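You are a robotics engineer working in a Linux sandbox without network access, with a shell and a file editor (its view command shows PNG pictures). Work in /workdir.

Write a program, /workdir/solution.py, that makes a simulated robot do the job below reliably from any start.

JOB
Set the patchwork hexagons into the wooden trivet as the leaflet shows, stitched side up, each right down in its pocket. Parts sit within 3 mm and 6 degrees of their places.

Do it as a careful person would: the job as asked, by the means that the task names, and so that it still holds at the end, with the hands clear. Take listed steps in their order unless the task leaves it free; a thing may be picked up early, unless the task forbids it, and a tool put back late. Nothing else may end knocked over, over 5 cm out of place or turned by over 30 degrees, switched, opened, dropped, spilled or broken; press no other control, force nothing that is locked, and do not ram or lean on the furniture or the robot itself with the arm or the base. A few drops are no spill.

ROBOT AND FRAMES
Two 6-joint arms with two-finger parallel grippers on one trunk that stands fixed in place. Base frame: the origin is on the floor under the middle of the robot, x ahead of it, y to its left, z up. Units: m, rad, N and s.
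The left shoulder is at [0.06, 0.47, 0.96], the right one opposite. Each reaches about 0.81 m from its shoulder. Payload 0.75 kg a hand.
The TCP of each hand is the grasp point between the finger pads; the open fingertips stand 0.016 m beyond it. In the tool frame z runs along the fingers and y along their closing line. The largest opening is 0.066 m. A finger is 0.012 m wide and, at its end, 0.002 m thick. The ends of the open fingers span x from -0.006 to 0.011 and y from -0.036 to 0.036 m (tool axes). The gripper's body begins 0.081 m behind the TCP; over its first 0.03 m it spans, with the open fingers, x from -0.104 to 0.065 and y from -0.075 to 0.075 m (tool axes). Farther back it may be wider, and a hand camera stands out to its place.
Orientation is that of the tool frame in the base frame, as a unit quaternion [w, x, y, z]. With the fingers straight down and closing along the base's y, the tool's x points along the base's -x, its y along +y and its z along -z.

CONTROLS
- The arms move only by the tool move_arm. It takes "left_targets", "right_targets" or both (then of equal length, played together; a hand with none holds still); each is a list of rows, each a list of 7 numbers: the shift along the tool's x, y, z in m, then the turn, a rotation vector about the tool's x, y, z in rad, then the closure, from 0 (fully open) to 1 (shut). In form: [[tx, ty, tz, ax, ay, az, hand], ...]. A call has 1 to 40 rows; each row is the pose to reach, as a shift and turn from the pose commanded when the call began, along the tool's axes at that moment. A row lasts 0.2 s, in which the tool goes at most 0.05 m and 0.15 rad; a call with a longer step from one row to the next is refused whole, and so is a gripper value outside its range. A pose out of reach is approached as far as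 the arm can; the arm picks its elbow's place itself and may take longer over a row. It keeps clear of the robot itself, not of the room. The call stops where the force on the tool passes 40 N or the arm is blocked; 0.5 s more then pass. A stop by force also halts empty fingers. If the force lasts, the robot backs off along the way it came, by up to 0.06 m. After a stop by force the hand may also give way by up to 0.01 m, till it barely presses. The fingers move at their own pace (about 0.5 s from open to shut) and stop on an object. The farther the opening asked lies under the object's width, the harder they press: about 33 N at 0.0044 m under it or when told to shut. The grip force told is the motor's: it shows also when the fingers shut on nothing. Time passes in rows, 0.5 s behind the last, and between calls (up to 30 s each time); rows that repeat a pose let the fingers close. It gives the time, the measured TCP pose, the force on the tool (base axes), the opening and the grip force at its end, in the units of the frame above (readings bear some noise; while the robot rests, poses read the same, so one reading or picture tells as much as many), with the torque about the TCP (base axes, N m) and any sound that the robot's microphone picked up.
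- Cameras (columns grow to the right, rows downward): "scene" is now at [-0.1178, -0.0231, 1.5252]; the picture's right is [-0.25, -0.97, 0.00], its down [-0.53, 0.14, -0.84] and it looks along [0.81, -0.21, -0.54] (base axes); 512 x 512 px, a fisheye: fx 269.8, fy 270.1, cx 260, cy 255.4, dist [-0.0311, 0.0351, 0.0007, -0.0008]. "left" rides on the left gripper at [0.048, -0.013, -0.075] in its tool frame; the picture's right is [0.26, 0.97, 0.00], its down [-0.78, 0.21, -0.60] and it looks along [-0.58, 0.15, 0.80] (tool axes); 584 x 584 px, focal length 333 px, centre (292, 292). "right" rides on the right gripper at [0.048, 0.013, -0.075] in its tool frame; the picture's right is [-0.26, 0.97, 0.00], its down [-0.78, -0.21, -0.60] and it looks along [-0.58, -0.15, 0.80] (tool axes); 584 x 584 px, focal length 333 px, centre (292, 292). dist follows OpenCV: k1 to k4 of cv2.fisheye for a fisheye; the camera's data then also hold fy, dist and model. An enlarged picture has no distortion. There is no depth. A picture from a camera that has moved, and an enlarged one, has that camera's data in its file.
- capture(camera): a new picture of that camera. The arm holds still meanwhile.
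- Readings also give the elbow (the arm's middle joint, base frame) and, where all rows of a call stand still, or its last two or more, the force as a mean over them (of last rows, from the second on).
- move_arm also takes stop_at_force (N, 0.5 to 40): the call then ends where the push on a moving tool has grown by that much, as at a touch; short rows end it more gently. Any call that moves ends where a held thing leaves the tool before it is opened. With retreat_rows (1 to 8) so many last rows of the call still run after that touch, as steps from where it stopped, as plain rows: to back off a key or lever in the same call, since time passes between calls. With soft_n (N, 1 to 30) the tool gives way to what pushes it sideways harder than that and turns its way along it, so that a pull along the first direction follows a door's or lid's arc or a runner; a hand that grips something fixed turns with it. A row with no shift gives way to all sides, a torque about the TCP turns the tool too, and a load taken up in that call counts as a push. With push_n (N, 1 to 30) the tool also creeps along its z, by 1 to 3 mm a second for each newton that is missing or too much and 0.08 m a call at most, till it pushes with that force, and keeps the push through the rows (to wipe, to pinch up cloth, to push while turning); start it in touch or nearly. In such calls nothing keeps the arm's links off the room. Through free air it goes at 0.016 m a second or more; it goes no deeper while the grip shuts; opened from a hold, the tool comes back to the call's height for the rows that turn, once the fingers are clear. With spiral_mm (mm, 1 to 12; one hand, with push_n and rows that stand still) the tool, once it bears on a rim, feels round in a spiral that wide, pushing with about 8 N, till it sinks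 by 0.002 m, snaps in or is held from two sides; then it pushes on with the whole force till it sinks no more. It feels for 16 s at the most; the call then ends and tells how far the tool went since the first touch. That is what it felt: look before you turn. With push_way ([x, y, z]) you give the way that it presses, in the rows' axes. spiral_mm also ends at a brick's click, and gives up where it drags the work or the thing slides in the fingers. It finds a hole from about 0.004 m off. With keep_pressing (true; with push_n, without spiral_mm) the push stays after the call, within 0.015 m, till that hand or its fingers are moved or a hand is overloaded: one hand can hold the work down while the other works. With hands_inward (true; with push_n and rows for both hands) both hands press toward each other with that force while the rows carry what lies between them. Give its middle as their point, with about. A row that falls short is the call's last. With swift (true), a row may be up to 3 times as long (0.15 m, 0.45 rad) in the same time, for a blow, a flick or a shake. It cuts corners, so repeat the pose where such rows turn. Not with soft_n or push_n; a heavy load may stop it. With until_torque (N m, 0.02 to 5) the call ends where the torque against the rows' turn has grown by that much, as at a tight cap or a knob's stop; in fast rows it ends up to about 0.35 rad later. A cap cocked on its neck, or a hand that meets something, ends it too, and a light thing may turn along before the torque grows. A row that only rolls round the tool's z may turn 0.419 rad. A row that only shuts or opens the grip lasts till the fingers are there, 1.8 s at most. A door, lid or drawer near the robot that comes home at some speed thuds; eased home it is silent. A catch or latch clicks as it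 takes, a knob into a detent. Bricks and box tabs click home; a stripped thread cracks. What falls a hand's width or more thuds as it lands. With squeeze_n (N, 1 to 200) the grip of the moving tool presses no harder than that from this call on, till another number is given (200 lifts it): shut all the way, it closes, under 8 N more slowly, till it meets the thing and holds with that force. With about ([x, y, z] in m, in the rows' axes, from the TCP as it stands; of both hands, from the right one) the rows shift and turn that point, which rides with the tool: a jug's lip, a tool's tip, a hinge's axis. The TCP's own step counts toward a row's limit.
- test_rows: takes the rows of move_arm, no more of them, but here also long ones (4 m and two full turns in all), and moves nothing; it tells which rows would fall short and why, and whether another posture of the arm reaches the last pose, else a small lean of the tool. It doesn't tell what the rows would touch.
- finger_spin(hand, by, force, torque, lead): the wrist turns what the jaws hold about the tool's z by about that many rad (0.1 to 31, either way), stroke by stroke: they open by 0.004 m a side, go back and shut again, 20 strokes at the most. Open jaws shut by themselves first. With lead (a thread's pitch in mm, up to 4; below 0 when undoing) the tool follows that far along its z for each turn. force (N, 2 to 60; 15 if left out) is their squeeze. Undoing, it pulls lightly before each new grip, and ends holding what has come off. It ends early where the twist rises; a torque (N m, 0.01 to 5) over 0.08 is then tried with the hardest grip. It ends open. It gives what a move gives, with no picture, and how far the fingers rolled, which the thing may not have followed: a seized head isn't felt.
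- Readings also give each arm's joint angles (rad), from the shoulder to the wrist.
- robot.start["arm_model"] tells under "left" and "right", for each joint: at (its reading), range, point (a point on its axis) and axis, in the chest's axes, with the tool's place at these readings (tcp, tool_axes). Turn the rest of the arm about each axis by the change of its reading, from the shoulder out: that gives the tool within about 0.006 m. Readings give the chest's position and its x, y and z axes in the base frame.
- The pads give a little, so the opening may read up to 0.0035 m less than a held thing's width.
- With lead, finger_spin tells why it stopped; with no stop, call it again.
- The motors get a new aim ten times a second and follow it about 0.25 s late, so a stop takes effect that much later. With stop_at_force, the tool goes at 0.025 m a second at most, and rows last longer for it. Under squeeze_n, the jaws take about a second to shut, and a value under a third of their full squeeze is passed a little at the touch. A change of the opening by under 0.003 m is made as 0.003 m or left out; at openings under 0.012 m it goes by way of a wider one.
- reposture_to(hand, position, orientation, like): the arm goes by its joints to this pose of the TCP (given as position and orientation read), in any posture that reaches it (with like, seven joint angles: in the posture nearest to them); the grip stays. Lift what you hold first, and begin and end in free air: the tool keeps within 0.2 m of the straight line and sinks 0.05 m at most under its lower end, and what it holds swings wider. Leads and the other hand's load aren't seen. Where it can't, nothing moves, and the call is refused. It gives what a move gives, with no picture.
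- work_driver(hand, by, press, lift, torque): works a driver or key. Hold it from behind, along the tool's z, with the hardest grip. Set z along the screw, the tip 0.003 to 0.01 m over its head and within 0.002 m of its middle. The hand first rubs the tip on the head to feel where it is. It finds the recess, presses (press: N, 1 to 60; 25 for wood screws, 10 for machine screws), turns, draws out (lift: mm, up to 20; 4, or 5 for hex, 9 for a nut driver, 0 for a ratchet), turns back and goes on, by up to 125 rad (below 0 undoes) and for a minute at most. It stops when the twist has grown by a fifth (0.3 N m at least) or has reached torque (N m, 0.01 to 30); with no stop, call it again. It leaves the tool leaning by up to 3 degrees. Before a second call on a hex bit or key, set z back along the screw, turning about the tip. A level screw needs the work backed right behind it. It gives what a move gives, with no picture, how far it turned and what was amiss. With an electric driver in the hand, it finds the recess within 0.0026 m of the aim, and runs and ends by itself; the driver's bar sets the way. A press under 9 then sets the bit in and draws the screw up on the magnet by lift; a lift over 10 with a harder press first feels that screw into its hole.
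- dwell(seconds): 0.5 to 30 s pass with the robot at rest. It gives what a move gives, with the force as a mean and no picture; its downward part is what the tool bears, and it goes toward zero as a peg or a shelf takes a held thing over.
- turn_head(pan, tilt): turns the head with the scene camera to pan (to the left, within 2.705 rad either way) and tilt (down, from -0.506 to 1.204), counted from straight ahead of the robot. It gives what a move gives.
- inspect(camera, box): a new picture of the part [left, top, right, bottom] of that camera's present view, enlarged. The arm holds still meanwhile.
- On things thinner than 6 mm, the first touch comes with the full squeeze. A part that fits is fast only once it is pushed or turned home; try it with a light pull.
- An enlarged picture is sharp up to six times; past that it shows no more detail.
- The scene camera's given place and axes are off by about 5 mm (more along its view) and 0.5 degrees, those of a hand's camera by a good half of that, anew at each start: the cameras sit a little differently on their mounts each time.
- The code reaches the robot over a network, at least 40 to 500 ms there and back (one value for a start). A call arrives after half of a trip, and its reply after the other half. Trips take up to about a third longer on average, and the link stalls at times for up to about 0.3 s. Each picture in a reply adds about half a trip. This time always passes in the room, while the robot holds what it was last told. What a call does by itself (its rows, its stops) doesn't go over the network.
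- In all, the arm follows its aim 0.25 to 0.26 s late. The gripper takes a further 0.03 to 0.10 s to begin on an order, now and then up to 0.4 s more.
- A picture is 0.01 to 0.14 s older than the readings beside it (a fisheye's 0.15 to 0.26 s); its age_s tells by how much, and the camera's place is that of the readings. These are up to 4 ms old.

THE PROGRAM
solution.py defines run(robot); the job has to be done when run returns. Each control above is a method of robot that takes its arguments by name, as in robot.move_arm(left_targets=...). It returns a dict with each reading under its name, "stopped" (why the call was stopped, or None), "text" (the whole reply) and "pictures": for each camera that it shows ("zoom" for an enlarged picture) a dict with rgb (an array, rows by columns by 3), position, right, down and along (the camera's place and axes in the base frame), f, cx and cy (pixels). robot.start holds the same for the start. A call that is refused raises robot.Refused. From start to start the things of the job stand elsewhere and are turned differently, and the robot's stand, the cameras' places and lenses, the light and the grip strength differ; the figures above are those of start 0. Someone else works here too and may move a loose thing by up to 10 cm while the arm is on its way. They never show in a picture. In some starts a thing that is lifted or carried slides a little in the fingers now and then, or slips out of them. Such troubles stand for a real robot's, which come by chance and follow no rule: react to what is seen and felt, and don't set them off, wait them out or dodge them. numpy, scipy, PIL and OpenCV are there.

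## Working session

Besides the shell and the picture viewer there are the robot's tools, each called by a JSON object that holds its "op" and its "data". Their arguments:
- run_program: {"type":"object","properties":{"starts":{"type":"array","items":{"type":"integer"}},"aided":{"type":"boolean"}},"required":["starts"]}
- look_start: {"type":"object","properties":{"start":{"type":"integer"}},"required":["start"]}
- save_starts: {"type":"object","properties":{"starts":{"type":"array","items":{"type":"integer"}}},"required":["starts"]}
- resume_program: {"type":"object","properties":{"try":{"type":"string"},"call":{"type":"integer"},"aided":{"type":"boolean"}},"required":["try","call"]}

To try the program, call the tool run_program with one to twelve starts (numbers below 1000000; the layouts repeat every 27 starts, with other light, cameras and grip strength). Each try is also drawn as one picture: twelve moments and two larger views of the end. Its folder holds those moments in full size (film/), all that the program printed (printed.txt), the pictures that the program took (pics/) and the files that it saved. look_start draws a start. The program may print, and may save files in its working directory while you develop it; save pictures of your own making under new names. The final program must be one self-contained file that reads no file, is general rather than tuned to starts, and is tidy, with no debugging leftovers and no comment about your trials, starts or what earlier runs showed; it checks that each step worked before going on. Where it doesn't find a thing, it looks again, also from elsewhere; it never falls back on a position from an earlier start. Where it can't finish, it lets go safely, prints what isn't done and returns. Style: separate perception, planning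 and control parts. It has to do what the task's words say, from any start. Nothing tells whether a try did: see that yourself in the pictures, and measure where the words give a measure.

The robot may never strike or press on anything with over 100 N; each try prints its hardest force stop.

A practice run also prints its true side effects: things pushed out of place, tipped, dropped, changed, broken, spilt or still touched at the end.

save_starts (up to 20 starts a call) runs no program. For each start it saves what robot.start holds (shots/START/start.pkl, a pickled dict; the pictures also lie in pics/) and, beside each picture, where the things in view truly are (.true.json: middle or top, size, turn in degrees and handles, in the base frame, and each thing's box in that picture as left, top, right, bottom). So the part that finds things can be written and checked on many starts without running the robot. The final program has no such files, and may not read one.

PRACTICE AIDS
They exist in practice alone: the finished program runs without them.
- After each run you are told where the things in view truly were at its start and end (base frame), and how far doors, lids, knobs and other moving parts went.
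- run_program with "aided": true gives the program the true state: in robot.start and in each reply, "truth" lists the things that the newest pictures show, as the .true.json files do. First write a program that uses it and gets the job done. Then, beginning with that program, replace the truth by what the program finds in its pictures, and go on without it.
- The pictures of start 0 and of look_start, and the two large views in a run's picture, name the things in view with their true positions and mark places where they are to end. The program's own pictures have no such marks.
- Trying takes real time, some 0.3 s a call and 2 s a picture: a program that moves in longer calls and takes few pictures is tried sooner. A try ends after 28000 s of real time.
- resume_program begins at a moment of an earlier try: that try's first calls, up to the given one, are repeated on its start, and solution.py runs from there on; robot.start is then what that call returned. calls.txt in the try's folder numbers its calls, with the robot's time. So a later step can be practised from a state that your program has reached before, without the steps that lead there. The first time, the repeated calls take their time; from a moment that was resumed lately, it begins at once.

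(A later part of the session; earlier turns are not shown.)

```bash
cd /workdir; sed -n 760,1130p solution.py
```

```text
        self.sight = np.zeros(6)                      # from the trivet as the head sees it to where this arm finds it
        self.failures = []                            # poses of the tool at which taking or setting has failed

    def tool(self, joints):
        waist, shoulder, elbow, twist, bend, roll = joints
        frame = self.base @ pose(rotation=turn([0, 0, waist]))
        for pitch, length in ((shoulder + self.crook, self.upper), (elbow - self.crook, self.fore)):
            frame = shifted(frame @ pose(rotation=turn([0, pitch, 0])), 0, 0, length)
        wrist = turn([0, 0, twist]) @ turn([0, bend, 0]) @ turn([0, 0, roll])
        return shifted(frame @ pose(rotation=wrist), 0, 0, self.hand)

    def wrist(self, tools):
        """Bearing, horizontal distance and height of the wrist as seen from the shoulder."""
        x, y, z = np.moveaxis((inverse(self.base) @ tools @ [0, 0, -self.hand, 1])[..., :3], -1, 0)
        return np.array([np.arctan2(y, x), np.hypot(x, y), z])

    def joints(self, tools, way=0):
        """The joints for a pose of the tool, or for an array of poses; beyond reach, those of the stretched arm.

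        With a way (1 or -1), the wrist has rolled that way round, if need be by more than half a turn.
        """
        waist, out, up = self.wrist(tools)
        cosine = (out ** 2 + up ** 2 - self.upper ** 2 - self.fore ** 2) / (2 * self.upper * self.fore)
        fold = np.arccos(np.clip(cosine, -1, 1))
        slope = np.arctan2(out, up) - np.arctan2(self.fore * np.sin(fold), self.upper + self.fore * np.cos(fold))
        back = Rotation.from_euler("YZ", -np.c_[np.ravel(slope + fold), np.ravel(waist)]).as_matrix()
        rest = back.reshape(tools.shape[:-2] + (3, 3)) @ self.base[:3, :3].T @ tools[..., :3, :3]
        twist, bend = np.arctan2(rest[..., 1, 2], rest[..., 0, 2]), np.arccos(np.clip(rest[..., 2, 2], -1, 1))
        roll = np.arctan2(rest[..., 2, 1], -rest[..., 2, 0])
        roll = roll + 2 * np.pi * way * (roll * way < -np.pi / 2)
        return np.stack([waist, slope - self.crook, fold + self.crook, twist, bend, roll], -1)

    def clearance(self, tools):
        """How far the wrist and the fingers stay from the robot's own body."""
        beyond = np.maximum((tools @ [0, 0, -self.hand, 1])[..., [0, 2]] - BODY_EDGE, 0)
        return np.minimum(np.linalg.norm(beyond, axis=-1), tools[..., 0, 3] - BODY_EDGE[0]) - 0.058

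    def strain(self, tools, way=0):
        """A cost for joints that near their ends or stand straight, and a hand that leans inward or nears the body."""
        _, shoulder, elbow, twist, bend, roll = np.moveaxis(self.joints(tools, way), -1, 0)
        room = np.array([(self.high[1] + 0.02 - shoulder) / 0.08, (elbow - self.low[2] - 0.03) / 0.35,
                         (self.high[3] - abs(twist)) / 0.6, (bend - 0.12) / 0.4, (self.high[4] - bend) / 0.3,
                         (self.high[5] - abs(roll)) / 0.25, (abs(roll) - 0.6) / 0.8, self.clearance(tools) / 0.04])
        return (np.maximum(1 - room, 0) ** 2 + 12 * np.maximum(0.3 - room, 0)).sum(0)

    def doubt(self, tools):
        """The cost of the failures that this arm has had at poses like these."""
        gaps = np.linalg.norm(tools[..., None, :, :] - np.reshape(self.failures, (-1, 4, 4)), axis=-2)
        return FAILURE_COST * (gaps < [0.35, 0.35, 0.35, 0.03]).all(-1).sum(-1)

    def eased(self, frame, hold, way, eases):
        """A hexagon's frame, turned a little if holding it so would strain the arm."""
        turns, costs = eased_frames(eases)
        return frame @ turns[np.argmin(self.strain(frame @ turns @ hold, way) + costs)]

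    def rows(self, first, last):
        """Poses of the tool on the joints' straight way from first to last, each within a row of the one before."""
        for count in itertools.count(1):
            tools = [self.tool(joints) for joints in np.linspace(first, last, count + 1)]
            steps = np.reshape([difference(*pair) for pair in zip(tools[1:], tools)], (count, 2, 3))
            if (np.linalg.norm(steps, axis=2) < [0.045, 0.135]).all():
                return tools[1:]

    def sweep(self, start, end):
        """Poses from start to end, round the waist, as a function of the share. What is held level stays level."""
        first, last = self.wrist(start), self.wrist(end)
        twist = turn_vector(turn(UP * (first[0] - last[0])) @ end[:3, :3] @ start[:3, :3].T)

        def between(share):
            waist, out, up = first + share * (last - first)
            axes = turn(UP * (waist - first[0])) @ turn(share * twist) @ start[:3, :3]
            wrist = carry(self.base, [out * np.cos(waist), out * np.sin(waist), up])
            return shifted(pose(wrist, axes), 0, 0, self.hand)
        return between

    def winds_up(self, start, end, way):
        """Whether the sweep from start to end would turn a joint of the wrist the wrong way round."""
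        tools = np.array(list(map(self.sweep(start, end), np.linspace(0, 1, 60))))
        return abs(np.unwrap(self.joints(tools), axis=0)[-1] - self.joints(end, way)).max() > np.pi


def grip(lean, depth=GRIP_DEPTH):
    """The tool's pose in the frame of the hexagon that it holds by two flats, leaning toward the hexagon's y.

    The fingertips' heels lie by depth under the top. A strong lean is for reach, so they stop short of the middle.
    """
    sine, cosine = np.sin(lean), np.cos(lean)
    axes = np.array([[0, 1, 0], [cosine, 0, sine], [sine, 0, -cosine]])
    return pose([0, -0.001 - 0.005 * ramp(lean, 0.55, 0.75), -depth] - axes @ FINGER_HEEL, axes)


def crowding(tools, opening, pieces, trivet):
    """For an array of tool poses, a cost that grows as the hand nears these hexagons, the trivet or the table."""
    lengths = np.array([0.0, 0.008, 0.016, 0.03])[:, None]
    finger = np.vstack([FINGER_NAIL + lengths * FINGER_BACK, FINGER_HEEL + lengths * FINGER_BELLY])
    half = np.vstack([finger + [0, opening / 2, 0], HAND_CORNERS])
    own, bulky = np.vstack([half, half * [1, -1, 1]]), np.tile(np.arange(len(half)) >= len(finger), 2)
    points = own @ np.swapaxes(tools[..., :3, :3], -1, -2) + tools[..., None, :3, 3]
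    local = carry(inverse(trivet), points)
    gaps = np.minimum(points[..., 2] - np.where(bulky, BOARD_Z, TABLE_Z - 0.004),
                      np.maximum(np.hypot(local[..., 0], local[..., 1]) - TRIVET_RADIUS, local[..., 2]))
    for piece in pieces:
        local = carry(inverse(piece), points)
        gaps = np.minimum(gaps, np.maximum((local @ FLATS.T).max(-1) - PIECE_WIDTH / 2, local[..., 2]))
    gaps = (gaps - 0.006 * bulky).min(-1)
    return 0.6 * ramp(gaps, 0.005, 0.0) + 400 * np.maximum(-gaps, 0)


class Holds:
    """The best ways to hold a hexagon at one pose, for each arm, way round of its wrist, and grip.

    costs has these three axes; frame() gives the hexagon's frame that goes with an entry.
    """

    def __init__(self, chains, grips, frame, opening, others, trivet, eases=np.zeros((1, 3))):
        turns, turn_costs = eased_frames(eases)
        self.frames = np.array([spun(frame, sixths) for sixths in range(6)])
        tools = (self.frames[:, None] @ turns)[:, :, None] @ grips
        near = [other for other in others if distance(other, frame) < 0.2]
        extra = crowding(tools[:, :1], opening, near, trivet) + turn_costs[:, None]
        costs = []
        for chain in chains.values():
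            seen = nudged(frame, chain.sight * (distance(frame, trivet) < 0.2)) @ inverse(frame) @ tools
            way = np.sign(chain.joints(seen)[..., 5])
            strain = np.maximum(chain.strain(seen), chain.strain(pose(UP * 0.04) @ seen, way) - 0.5)
            cost = np.where(strain < MOST_STRAIN, strain + extra + chain.doubt(seen[:, :1]), np.inf)
            costs.append([np.where(way == each, cost, np.inf).min(1) for each in WAYS])
        self.costs, self.choices = np.min(costs, axis=2), np.argmin(costs, axis=2)

    def frame(self, entry):
        return self.frames[self.choices[entry]]


class Move:
    """One hand takes a hexagon and sets it down: in a pocket or, with pocket None, on a free spot, maybe turned over.

    hold is the tool's pose in the hexagon's frame, and source and goal are spun so that it applies to both.
    """

    def __init__(self, cost, side, way, hold, piece, source, goal, pocket):
        self.cost, self.side, self.way, self.hold, self.piece = cost, side, way, hold, piece
        self.source, self.goal, self.pocket, self.turns_over = source, goal, pocket, goal[2, 2] < 0


def cheapest(moves):
    return min((move for move in moves if move.cost < np.inf), key=lambda move: move.cost, default=None)


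class Planner:
    def __init__(self, chains):
        self.chains, self.sides = chains, list(chains)
        self.grips = np.array([grip(lean) for lean in LEANS])
        self.lean_costs = ((LEANS - np.radians(30)) / np.radians(20)) ** 2

    def next_move(self, world, pieces, pockets):
        """The best move toward getting one of these hexagons into one of these pockets, or None."""
        takes = []
        for piece in pieces:
            others = world.obstacles(piece)
            holds = Holds(self.chains, self.grips, piece.pose, FULL_OPENING, others, world.trivet, TAKE_EASES)
            if piece.upturned:
                return self.turnover_move(world, piece, holds)
            takes.append((piece, holds.costs + self.lean_costs, holds.frame))
        return self.best_move(world, takes, self.grips, pockets)

    def turnover_move(self, world, piece, holds):
        """The best move that tips a hexagon past its edge low over a free spot, with the hand leaning the other way."""
        if not len(world.spots):
            return None
        others, yaws, moves = world.obstacles(piece), np.arange(18) * SIXTH / 3, []
        places = np.array([level_pose(*spot[:2], BOARD_Z, yaw) for spot in world.spots for yaw in yaws])
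        room = np.repeat([world.room(spot, piece) for spot in world.spots], len(yaws))
        for number, hold in enumerate(self.grips):
            height = 0.01 - carry(TIPPED @ hold, HAND_CORNERS)[:, 2].min()
            goals = places @ pose([0, -0.005, height]) @ TIPPED
            extra = crowding(goals @ hold, FULL_OPENING, others, world.trivet) + 60 * height + ramp(room, 0.085, 0.06)
            for arm, (side, chain) in enumerate(self.chains.items()):
                costs = chain.strain(goals @ hold) + extra
                entry = arm, holds.costs[arm, :, number].argmin(), number
                moves.append(Move(holds.costs[entry] + costs.min(), side, WAYS[entry[1]], hold, piece,
                                  holds.frame(entry), goals[costs.argmin()], None))
        return cheapest(moves)

    def onward_move(self, world, move, pockets):
        """The best way on for the hexagon of a move, which the hand already holds."""
        costs = np.full((len(self.sides), len(WAYS), 1), np.inf)
        costs[self.sides.index(move.side), WAYS.index(move.way)] = 0
        return self.best_move(world, [(move.piece, costs, lambda entry: move.source)], move.hold[None], pockets)

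    def best_move(self, world, takes, grips, pockets):
        def moves_to(holds, pocket, further=0.0):
            for piece, costs, source in takes:
                total = costs + holds.costs + further
                entry = np.unravel_index(total.argmin(), total.shape)
                yield Move(total[entry], self.sides[entry[0]], WAYS[entry[1]], grips[entry[2]],
                           piece, source(entry), holds.frame(entry), pocket)

        def pocket_holds(pocket, grips):
            goal = raised(seat(world.trivet, pocket), 0.004)
            return Holds(self.chains, grips, goal, PIECE_WIDTH, others, world.trivet, POCKET_EASES)

        others = world.obstacles(*(take[0] for take in takes))
        moves = [move for pocket in pockets for move in moves_to(pocket_holds(pocket, grips), pocket)]
        if min(move.cost for move in moves) > RELAY_COST:
            sets = np.min([pocket_holds(pocket, self.grips).costs for pocket in pockets], axis=0) + self.lean_costs
            for spot, yaw in itertools.product(world.spots, np.radians([0, 15, 30, 45])):
                relay = (level_pose(*spot, yaw), FULL_OPENING, world.obstacles(), world.trivet)
                again = Holds(self.chains, self.grips, *relay)
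                holds = again if grips is self.grips else Holds(self.chains, grips, *relay)
                moves += moves_to(holds, None, RELAY_COST + min((again.costs + sets).min(), 10 + again.costs.min()))
        return cheapest(moves)


# ======================================================================================================
# Control: the arms and the head
# ======================================================================================================

class Arm:
    """Moves one arm to poses as its readings count them, making up for the sag and friction of its joints."""

    def __init__(self, robot, side):
        self.robot, self.side, self.chain = robot, side, Chain(robot.start, side)
        self.closure, self.parked = 0.0, False
        self.bias = np.zeros((2, 6))                  # the lag that the model misses, going back and going forth
        self.read(robot.start)
        self.aim = self.tool
        self.camera = HandCamera(robot.start["pictures"][side], self.tool)

    def read(self, reply):
        self.tool = self.chain.tool(np.array(reply[self.side + "_joint angles"])[Chain.MOVING] * self.chain.signs)
        self.opening = reply[self.side + "_opening"]

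    def lag(self, joints, way):
        """By how much the joints come to rest beyond their aims after moving that way (-1, 0 or 1 each)."""
        load = 0.056 * self.chain.wrist(self.chain.tool(joints))[1] - 0.005
        sag = np.array([0, load, 0.010, 0, 0.002, 0])
        friction = np.array([0.005, 0.6 * load, 0.008, 0.003, 0.0035, 0.003])
        return sag - way * friction + ((1 - way) * self.bias[0] + (1 + way) * self.bias[1]) / 2

    def aims_for(self, joints, way=np.zeros(6)):
        """The aims that bring the joints there, coming that way; with no way, the aims under which they stay there."""
        return np.clip(joints - self.lag(joints, way), self.chain.low + 0.003, self.chain.high - 0.003)

    def holds_piece(self):
        return self.closure > 0.9 and PIECE_WIDTH - 0.006 < self.opening < PIECE_WIDTH + 0.004

    def send(self, aims, opening=None):
        """Run through these joint aims, one in 0.2 s, and change the opening with the last two.

        Returns whether the arm went the whole way.
        """
        steps, joints = [], self.chain.joints(self.aim)
        for number, ahead in enumerate(aims):
            if opening is not None and number >= len(aims) - 2:
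                self.closure = float(1 - opening / FULL_OPENING)
            steps += [(aim, self.closure) for aim in self.chain.rows(joints, ahead)]
            joints = ahead
        for first in range(0, len(steps), 40):
            batch = steps[first:first + 40]
            rows = [difference(inverse(self.aim) @ aim, pose()).tolist() + [closure] for aim, closure in batch]
            reply = self.robot.move_arm(**{self.side + "_targets": rows}, squeeze_n=SQUEEZE)
            self.read(reply)
            if reply["stopped"] or any("out of reach" in key for key in reply):
                self.read(self.robot.dwell(seconds=1))    # fingers that have lost their hexagon take time to shut
                self.aim = self.tool
                return False
            self.aim = batch[-1][0]
        return True

    def follow(self, path, opening=None, touching=False):
        """Lead the tool through these poses and slacken, or it would creep on. In free air, learn the joints' lag."""
        joints, way, aims = self.chain.joints(self.tool), np.zeros(6), []
        for ahead in np.unwrap(self.chain.joints(np.array([self.tool, *path])), axis=0)[1:]:
            moving = np.abs(ahead - joints) > 0.0005
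            joints, way = np.where(moving, ahead, joints), np.where(moving, np.sign(ahead - joints), way)
            aims.append(self.aims_for(joints, way))
        arrived = self.send(aims + [aims[-1], self.aims_for(joints)], opening)
        if arrived and not touching:
            misses = np.clip(self.chain.joints(self.tool) - joints, -0.006, 0.006)
            for joint in np.flatnonzero(way * np.isclose(aims[-1], joints - self.lag(joints, way))):
                self.bias[int(way[joint] > 0), joint] += 0.4 * misses[joint]
        return arrived

    def go(self, *targets, opening=None, touching=False):
        """Lead the tool through these poses, slowing down toward each."""
        path, start = [], self.tool
        for target in targets:
            step = difference(target, start)
            count = int(1.5 * max(np.linalg.norm(step[:3]) / 0.03, np.linalg.norm(step[3:]) / 0.11)) + 1
            count += target is targets[-1] and not touching
            between = self.chain.sweep(start, target)
            path += [between(np.sin(np.pi / 2 * (k + 1) / count)) for k in range(count)]
            start = target
        return self.follow(path, opening, touching)

    def truly_toward(self, target):
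        """The readings that bring the tool to a pose seen from here: the arm moves level, however it reads its hand."""
        return pose(self.tool[:3, 3] + turn(-self.chain.sight[3:]) @ (target - self.tool)[:3, 3], target[:3, :3])

    def set_fingers(self, opening):
        """Take any load off the arm, so that it doesn't spring, and then move the fingers."""
        self.send([self.aims_for(self.chain.joints(self.tool))] * 3, opening)

    def lay_down(self, start):
        """Go down from this pose in small steps till the held hexagon rests on something, and let go."""
        for depth in np.arange(0.005, 0.12, 0.006):
            if not self.go(raised(start, -depth), touching=True) or self.tool[2, 3] > start[2, 3] - depth + 0.0035:
                break
        self.set_fingers(FULL_OPENING)

    def swing(self, target, way=0):
        """Go by the joints to a pose in free air, with the wrist rolled that way round."""
        joints = self.aims_for(self.chain.joints(target, way))
        aim, like = self.chain.tool(joints), np.zeros(7)
        like[Chain.MOVING] = joints * self.chain.signs
        orientation = np.roll(Rotation.from_matrix(aim[:3, :3]).as_quat(), 1)
        self.parked = False
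        try:
            reply = self.robot.reposture_to(hand=self.side, position=aim[:3, 3].tolist(),
                                            orientation=orientation.tolist(), like=like.tolist())
        except self.robot.Refused:                    # a wide swing strays too far from the straight line
            self.send([joints])
            return
        self.read(reply)
        self.aim = self.tool if reply["stopped"] else aim

    def hop(self, target, way=0):
        """Go high up, swing over by the joints, and come down to a pose."""
        self.go(raised(self.tool, 0.15), touching=True)
        self.swing(raised(target, 0.15), way)
        return self.go(raised(target, 0.03), target)

    def bring(self, target, way):
        """Carry the tool over to a pose in free air: directly, unless that would wind the wrist up."""
        return self.hop(target, way) if self.chain.winds_up(self.tool, target, way) else self.go(target)

    def look(self):
        """A picture from the hand, and a function that tells which points the fingers hide in it."""
        data = self.robot.capture(camera=self.side)["pictures"][self.side]
        picture, hidden, self.tool = self.camera.picture(data, self.tool, self.opening)
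        return picture, hidden

    def park(self):
        """Draw the hand back to the side, out of the head camera's view of the table."""
        outward = np.sign(self.chain.base[1, 3])
        place = self.chain.base[:3, 3] + [0.22, 0.12 * outward, 0.04]
        self.swing(pose(place, turn(UP * 0.5 * outward) @ np.diag([-1, 1, -1])))
        self.parked = True


class Head:
    def __init__(self, robot):
        self.robot, self.cast = robot, ColourCast()
        self.bearing = self.view = None

    def turn_to(self, pan, tilt):
        if (pan, tilt) != self.bearing:
            self.robot.turn_head(pan=pan, tilt=tilt)
            self.bearing, self.view = (pan, tilt), self.robot.capture(camera="scene")["pictures"]["scene"]

    def look(self, point, half_width):
        """An enlarged picture around a point, showing about half_width to either side of it."""
        view = self.view
        x, y, z = np.array([view["right"], view["down"], view["along"]]) @ (np.asarray(point) - view["position"])
        middle = np.array([view["cx"], view["cy"]]) + view["f"] * np.arctan2(np.hypot(x, y), z) * unit(np.array([x, y]))
        half = view["f"] * np.arctan2(half_width, np.linalg.norm([x, y, z]))
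        box = np.clip(np.r_[middle - half, middle + half], 0, len(view["rgb"]))
        picture = Picture(self.robot.inspect(camera="scene", box=[int(edge) for edge in box])["pictures"]["zoom"])
        picture.balance(self.cast.gains(picture))
        return picture
```

```bash
cd /workdir; sed -n 1130,1510p solution.py
```

```text
# ======================================================================================================
# The job
# ======================================================================================================

MOST_MOVES = 60
HOVER, STANDOFF, ENTRY = 0.036, 0.0115, 0.002         # heights of a held hexagon over its seat
TABLE_MIDDLE = np.array([0.52, 0.03, BOARD_Z])


def miss_of(piece, goal):
    """How a hexagon lies off its goal: the step in the goal's axes."""
    return difference(inverse(spun_like(goal, piece)) @ piece, pose())


def sits(fit, goal, tolerance):
    miss = miss_of(fit.pose, goal)
    return fit.score > 0.12 and np.linalg.norm(miss[:2]) < tolerance and abs(miss[5]) < 0.07


class Job:
    def __init__(self, robot):
        self.robot = robot
        self.arms = {side: Arm(robot, side) for side in ("left", "right")}
        self.head = Head(robot)
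        self.planner = Planner({side: arm.chain for side, arm in self.arms.items()})
        self.filled = []                              # pockets whose hexagons have been seen to sit
        self.pressed = []                             # a pocket for each time that its hexagon was pressed down
        self.may_press = True                         # where pressing hasn't helped, gripping anew comes next
        self.misses = []                              # places where a hand's camera found no hexagon after all
        self.upturned = None                          # the pose of a hexagon that was found to lie stitches down
        self.world = None

    def run(self):
        for _ in range(MOST_MOVES):
            try:
                self.clear_hands()
                move = self.plan()
                if move is None:
                    break
                self.carry_out(move)
            except (self.robot.Refused, cv2.error, ValueError) as trouble:    # a refused call, or an unusable view
                print("Beginning the move anew:", trouble)
        self.clear_hands()
        left = [COLOUR_OF[pocket] for pocket in COLOUR_OF if pocket not in self.filled]
        print("Not done. Hexagons not set: " + ", ".join(left) if left else "Done: all hexagons sit in their pockets.")

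    def step(self):
        """The colour of the leaflet's present step, and its empty pockets."""
        colour = next(COLOUR_OF[pocket] for pocket in COLOUR_OF if pocket not in self.filled)
        return colour, [pocket for pocket in COLOUR_OF if COLOUR_OF[pocket] == colour and pocket not in self.filled]

    def carry_out(self, move):
        move = self.approach(move)
        if move is not None:
            self.may_press = True
            if not self.take(move):
                self.note_failure(move, move.source)
            elif move.turns_over:
                self.turn_over(move)
            else:
                self.deliver(move)

    def note_failure(self, move, frame):
        """Make the planner prefer another grip or arm for a hexagon at this pose."""
        self.arms[move.side].chain.failures.append(frame @ move.hold)

    def clear_hands(self):
        for arm in self.arms.values():
            if arm.holds_piece():
                arm.lay_down(arm.tool)
            if not arm.parked:
                if arm.tool[2, 3] < TRIVET_Z + 0.045 or arm.closure > 0:
                    arm.go(raised(arm.tool, 0.04), opening=FULL_OPENING, touching=True)
                arm.park()

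    # -- Looking from afar -----------------------------------------------------------------------------

    def views(self):
        """Pictures of the table: the usual one, then closer ones from elsewhere."""
        for pan, aside, half_width in ((0.07, 0, 0.56), (0.4, 0.2, 0.4), (-0.3, -0.2, 0.4), (0.07, 0, 0.8)):
            self.head.turn_to(pan, 0.8)
            yield self.head.look(TABLE_MIDDLE + [0, aside, 0], half_width)

    def survey(self, picture):
        fit = find_trivet(picture, self.filled, self.world and self.world.trivet)
        if fit.score < 0.2:
            return False
        self.world = World(picture, fit.pose, self.filled, self.misses)
        covered = any(map(self.world.on_trivet, self.world.pieces)) or not all(arm.parked for arm in self.arms.values())
        if self.filled and not covered and not self.check_pattern(fit.pose):
            self.world = World(picture, fit.pose, self.filled, self.misses)
        return True

    def plan(self):
        """The next move; None if the pattern is complete, or if no view shows a way on."""
        for picture in self.views():
            if self.survey(picture):
                if len(self.filled) == len(COLOUR_OF):
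                    break
                colour, pockets = self.step()
                pieces = [piece for piece in self.world.pieces if piece.colour == colour]
                if pieces and self.upturned is not None:
                    min(pieces, key=lambda piece: distance(piece.pose, self.upturned)).upturned = True
                pieces = [piece for piece in pieces if self.world.on_trivet(piece)] or pieces
                move = self.planner.next_move(self.world, pieces, pockets) if pieces else None
                if move is not None:
                    return move
        return None

    def check_pattern(self, place):
        """Look closely from the head whether all hexagons still sit. The pocket of one that doesn't counts as empty."""
        picture = self.head.look(place[:3, 3], 0.17)
        spread = [0.02] * 3 + [0.01, 0.01, 0.1]
        trivet = fit_model(picture, trivet_model(picture, self.filled), place, spread, 0.006).pose
        fits = {pocket: fit_seated(picture, trivet, pocket, self.filled) for pocket in self.filled}
        self.filled = [pocket for pocket, fit in fits.items()
                       if sits(fit, seat(trivet, pocket), 0.0016 + 0.0005 * self.pressed.count(pocket))]
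        return len(self.filled) == len(fits)

    # -- Looking from close by -------------------------------------------------------------------------

    def find_trivet_by(self, arm, view, piece):
        """The trivet as the arm finds it in this view, in which the hexagon at piece may cover some of it."""
        picture, hidden = view
        fit = seek_trivet(picture, self.filled, nudged(self.world.trivet, arm.chain.sight),
                          lambda points: hidden(points) | behind_pieces(points, picture.eye, [piece], 0.001))
        if fit is None:
            return None
        arm.chain.sight = difference(fit.pose, self.world.trivet)
        return fit.pose

    def find_piece_by(self, arm, piece, guess):
        """A look at a loose hexagon: the view, and the hexagon's pose as the arm finds it or None."""
        view = picture, hidden = arm.look()
        if self.world.on_trivet(piece):
            self.find_trivet_by(arm, view, guess)
        seats = seats_of(nudged(self.world.trivet, arm.chain.sight), self.filled)
        level = piece.level and distance(guess, piece.pose) < 0.03
        fit = seek_piece(picture, piece.colour, guess, hidden, seats, level)
        if fit is None:
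            return view, None
        return view, spun_like(fit.pose, guess)

    def look_at_held(self, arm, move):
        """Measure the hold anew. Returns the view and the hexagon's pose."""
        view = picture, _ = arm.look()
        guess = arm.tool @ inverse(move.hold)
        fit = fit_piece(picture, move.piece.colour, guess, 0.004)
        if fit.score < 0.4:
            fit = max(fit, fit_piece(picture, move.piece.colour, guess, 0.012), key=lambda fit: fit.score)
        piece = spun_like(fit.pose, guess)
        move.hold, move.piece.upturned = inverse(piece) @ arm.tool, is_upturned(picture, fit, move.piece.colour)
        return view, piece

    def confirm(self, arm, pocket, near):
        """Draw the open hand up from a pocket near this pose, and count it as filled if its hexagon is seen to sit."""
        arm.go(raised(arm.tool, 0.02), raised(arm.tool, 0.04), opening=FULL_OPENING, touching=True)
        view = picture, hidden = arm.look()
        trivet = self.find_trivet_by(arm, view, near)
        if trivet is not None:
            goal = seat(trivet, pocket)
            level, free = (fit_seated(picture, trivet, pocket, self.filled, hidden, free) for free in (False, True))
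            down = sits(level, goal, 0.002) and miss_of(free.pose, goal)[2] < 0.0027
            if down:
                self.filled.append(pocket)

    # -- Taking ----------------------------------------------------------------------------------------

    def approach(self, move):
        """Bring a hand over the hexagon and look. One that isn't lying level is planned anew from that look.

        Returns the move with its source as the arm finds it, or None if there is nothing to take.
        """
        piece = move.piece
        for again in (True, True, False):
            arm = self.arms[move.side]
            guess = pose(arm.chain.sight[:3]) @ move.source
            arm.swing(raised(arm.chain.eased(guess, move.hold, move.way, TAKE_EASES) @ move.hold, 0.055), move.way)
            view, source = self.find_piece_by(arm, piece, guess)
            if source is None:
                self.misses.append(piece.pose)
                self.note_failure(move, guess)
                self.topple_if_standing(arm, piece, view, guess)
                return None
            trivet = self.find_trivet_by(arm, view, source) if self.world.on_trivet(piece) else None
            if trivet is not None and not piece.upturned and self.press_if_nearly_in(arm, move, source, trivet):
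                return None
            if again and not piece.level:
                piece.pose = nudged(source, -arm.chain.sight)
                if trivet is None:
                    piece.pose[2, 3] = move.source[2, 3]
                better = self.planner.next_move(self.world, [piece], self.step()[1])
                if better is None:
                    return None
                same_flats = abs(yaw_of(inverse(better.source) @ source)) < SIXTH / 2
                same_posture, move = (better.side, better.way) == (move.side, move.way), better
                if not (same_flats and same_posture):
                    arm.park()
                    continue
            move.source = source
            return move

    def topple_if_standing(self, arm, piece, view, near):
        """Tip a hexagon that has come to stand on its edge over with the fingertips, to the side with more room."""
        seats = seats_of(nudged(self.world.trivet, arm.chain.sight), self.filled)
        found = seek_standing_piece(view[0], piece.colour, near, view[1], seats)
        if found is not None:
            middle, axis = found
            way = max(axis, -axis, key=lambda way: self.world.room(middle + 0.03 * way, piece))
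            tool = pose(middle + UP * 0.012 - arm.tool[:3, :3] @ FINGER_HEEL, arm.tool[:3, :3])
            behind, beyond = (pose(along * way) @ tool for along in (-0.032, 0.012))
            if arm.go(raised(behind, 0.035), opening=0.012) and arm.go(behind):
                arm.go(beyond, touching=True)

    def take(self, move):
        """Grip the hexagon, anew while the fingers sit too high or too low on it, and lift it.

        One that shows another face than the move was planned for is left lying.
        """
        arm, planned = self.arms[move.side], move.hold
        if not self.close_in(arm, move):
            return False
        for again in (True, True, False):
            if not self.straddle(arm, move, planned):
                return False
            arm.set_fingers(0)
            move.hold = inverse(move.source) @ arm.tool
            if arm.holds_piece():
                _, move.source = self.look_at_held(arm, move)
            if not arm.holds_piece() or move.piece.upturned != move.turns_over:
                self.upturned = move.source if move.piece.upturned else None
                arm.set_fingers(FULL_OPENING)
                return False
            _, along, depth = carry(move.hold, FINGER_HEEL) - carry(planned, FINGER_HEEL)
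            if not again or abs(depth) < 0.002 and abs(along) < 0.0035 or self.world.on_trivet(move.piece):
                break
            arm.set_fingers(FULL_OPENING)
            arm.go(raised(arm.tool, 0.012), touching=True)
        rise = max(TRIVET_Z + PIECE_HEIGHT - POCKET_DEPTH + HOVER - move.piece.pose[2, 3], HOVER)
        arm.go(raised(arm.tool, rise), touching=True)
        return arm.holds_piece()

    def close_in(self, arm, move):
        """Bring the open fingers just over the hexagon, looking till it is where they expect it."""
        for _ in range(3):
            aim = arm.chain.eased(move.source, move.hold, move.way, TAKE_EASES)
            if not arm.go(shifted(aim, 0, 0, 0.03) @ move.hold, shifted(aim, 0, 0, 0.017) @ move.hold):
                return False
            _, source = self.find_piece_by(arm, move.piece, move.source)
            if source is None:
                return False
            change, move.source = difference(source, move.source), source
            if np.linalg.norm(change[:3]) < 0.009 and np.linalg.norm(change[3:]) < 0.15:
                return True
        return False

    def straddle(self, arm, move, hold):
        """Line the open fingers up over the hexagon and lower them beside it. False if they land on something."""
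        aim = arm.chain.eased(move.source, hold, move.way, TAKE_EASES)

        def offset():
            return carry(inverse(aim), carry(arm.tool, FINGER_HEEL)) - carry(hold, FINGER_HEEL)
        for _ in range(3):
            if abs(offset()[0]) < 0.003:
                break
            arm.go(shifted(aim, 0, 0, 0.013) @ hold)
        if abs(offset()[0]) > 0.005 or not (arm.go(shifted(aim, 0, 0, 0.005) @ hold) and arm.go(aim @ hold)):
            return False
        return offset()[2] < 0.0045 or self.world.on_trivet(move.piece)

    # -- Setting ---------------------------------------------------------------------------------------

    def deliver(self, move):
        """Set the held hexagon where the move says. Where that can't be done, look from afar and think again."""
        arm = self.arms[move.side]
        lifted = arm.tool
        for _ in range(3):
            place = self.set_down if move.pocket is None else self.insert
            if place(arm, move) or not arm.holds_piece():
                return
            self.note_failure(move, move.goal)
            arm.go(raised(arm.tool, 0.03), touching=True)
            arm.bring(raised(lifted, 0.01), move.way)
            if not arm.holds_piece():
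                return
            any(map(self.survey, self.views()))
            better = self.planner.onward_move(self.world, move, self.step()[1])
            if better is None:
                break
            move = better
        arm.lay_down(raised(move.source @ move.hold, 0.012))

    def set_down(self, arm, move):
        """Lay the held hexagon on the board, to be gripped anew. Returns whether it was let go."""
        above = raised(nudged(move.goal, arm.chain.sight) @ move.hold, 0.05)
        if not arm.bring(above, move.way) or not arm.holds_piece():
            return False
        self.find_trivet_by(arm, *self.look_at_held(arm, move))
        target = arm.truly_toward(nudged(move.goal, arm.chain.sight) @ move.hold)
        if not arm.go(raised(target, 0.025), raised(target, 0.008)):
            return False
        arm.lay_down(target)
        return True

    def turn_over(self, move):
        """Let the held hexagon topple on to its other face. The next grip shows whether that has worked."""
        arm, self.upturned = self.arms[move.side], None
        arm.hop(pose(arm.chain.sight[:3]) @ move.goal @ move.hold)
        arm.set_fingers(FULL_OPENING)
        arm.go(raised(arm.tool, 0.09), touching=True)

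    def insert(self, arm, move):
        """Steer the held hexagon into its pocket by the hand's camera and let go. Returns whether it was let go."""
        goal = spun_like(seat(nudged(self.world.trivet, arm.chain.sight), move.pocket), move.goal)
        arm.bring(raised(arm.chain.eased(goal, move.hold, move.way, POCKET_EASES) @ move.hold, HOVER), move.way)
        rubs = 0
        for _ in range(14):
            if not arm.holds_piece():
                return False
            view, piece = self.look_at_held(arm, move)
            trivet = self.find_trivet_by(arm, view, piece)
            if trivet is None:
                return False
            goal = spun_like(seat(trivet, move.pocket), piece)
            miss = miss_of(piece, goal)
            aside, height = np.linalg.norm(miss[:2]), miss[2]
            if aside < 0.002 and height < 0.005 or rubs > 3 and aside < 0.003 and height < 0.009:
                arm.set_fingers(RELEASE_OPENING)
                self.confirm(arm, move.pocket, goal)
                return True
            tilted = inverse(goal) @ arm.chain.eased(goal, move.hold, move.way, POCKET_EASES)

            def tool_at(x, y, z):
                return arm.truly_toward(shifted(goal, x, y, z) @ tilted @ move.hold)
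            if height > 0.018 or aside > 0.005:
                clear = max(min(height, 0.03), 0.024)
                arm.go(tool_at(*miss[:2], max(height, clear)), tool_at(0, 0, clear), tool_at(0, 0, STANDOFF))
            elif aside > 0.003 or np.linalg.norm(difference(piece, goal @ tilted)[3:]) > 0.07:
                arm.go(tool_at(*miss[:2], max(height, STANDOFF)), tool_at(0, 0, STANDOFF))
            else:
                radius = 0.0015 + 0.0008 * min(rubs, 3)
                circle = [tool_at(*place, ENTRY) for place in radius * directions(np.arange(7) * SIXTH + rubs)]
                descent = [tool_at(0, 0, z) for z in (0.01, 0.009, 0.006, ENTRY)]
                arm.follow(descent + circle + descent[-1:], touching=True)
                rubs += 1
        return False

    def press_if_nearly_in(self, arm, move, piece, trivet):
        """Draw a hexagon that lies nearly in its pocket home with the fingertips. Returns whether that was tried.

        One that has an edge on the rim is drawn downhill, lightly at first, or it would stick there.
        """
        pocket = min(self.step()[1], key=lambda pocket: distance(seat(trivet, pocket), piece))
        goal = spun_like(seat(trivet, pocket), piece)
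        miss = miss_of(piece, goal)
        if not self.may_press or np.linalg.norm(miss[:2]) > 0.006 or miss[2] > 0.009 or np.linalg.norm(miss[3:]) > 0.25:
            return False
        self.pressed.append(pocket)
        self.may_press = False
        touch = pose(-carry(move.hold, FINGER_HEEL)) @ move.hold
        touch = inverse(goal) @ arm.chain.eased(goal, touch, move.way, TAKE_EASES) @ touch

        def tool_at(place, z, yaw=0.0):
            return arm.truly_toward(goal @ level_pose(*place, z, yaw) @ touch)
        top, downhill = max(miss[2], 0), 0.035 * np.array([miss[4], -miss[3]]) - 0.5 * miss[:2]
        down = [tool_at(miss[:2] - downhill / 2, top + z, miss[5]) for z in (0.014, 0.007, 0.002, -0.003)]
        draw = [tool_at(downhill * share, top - 0.004) for share in (0, 0.5, 1, 1)]
        circle = [tool_at(downhill / 2 + place, -0.002) for place in 0.005 * directions(np.arange(10) * 0.7)]
        press = [tool_at(downhill * share, -0.007) for share in (1, 1, 0)]
        arm.go(down[0], opening=PRESS_OPENING)
        arm.follow(down[1:] + draw + circle + press, touching=True)
        self.confirm(arm, pocket, goal)
        return True


def run(robot):
    Job(robot).run()
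```

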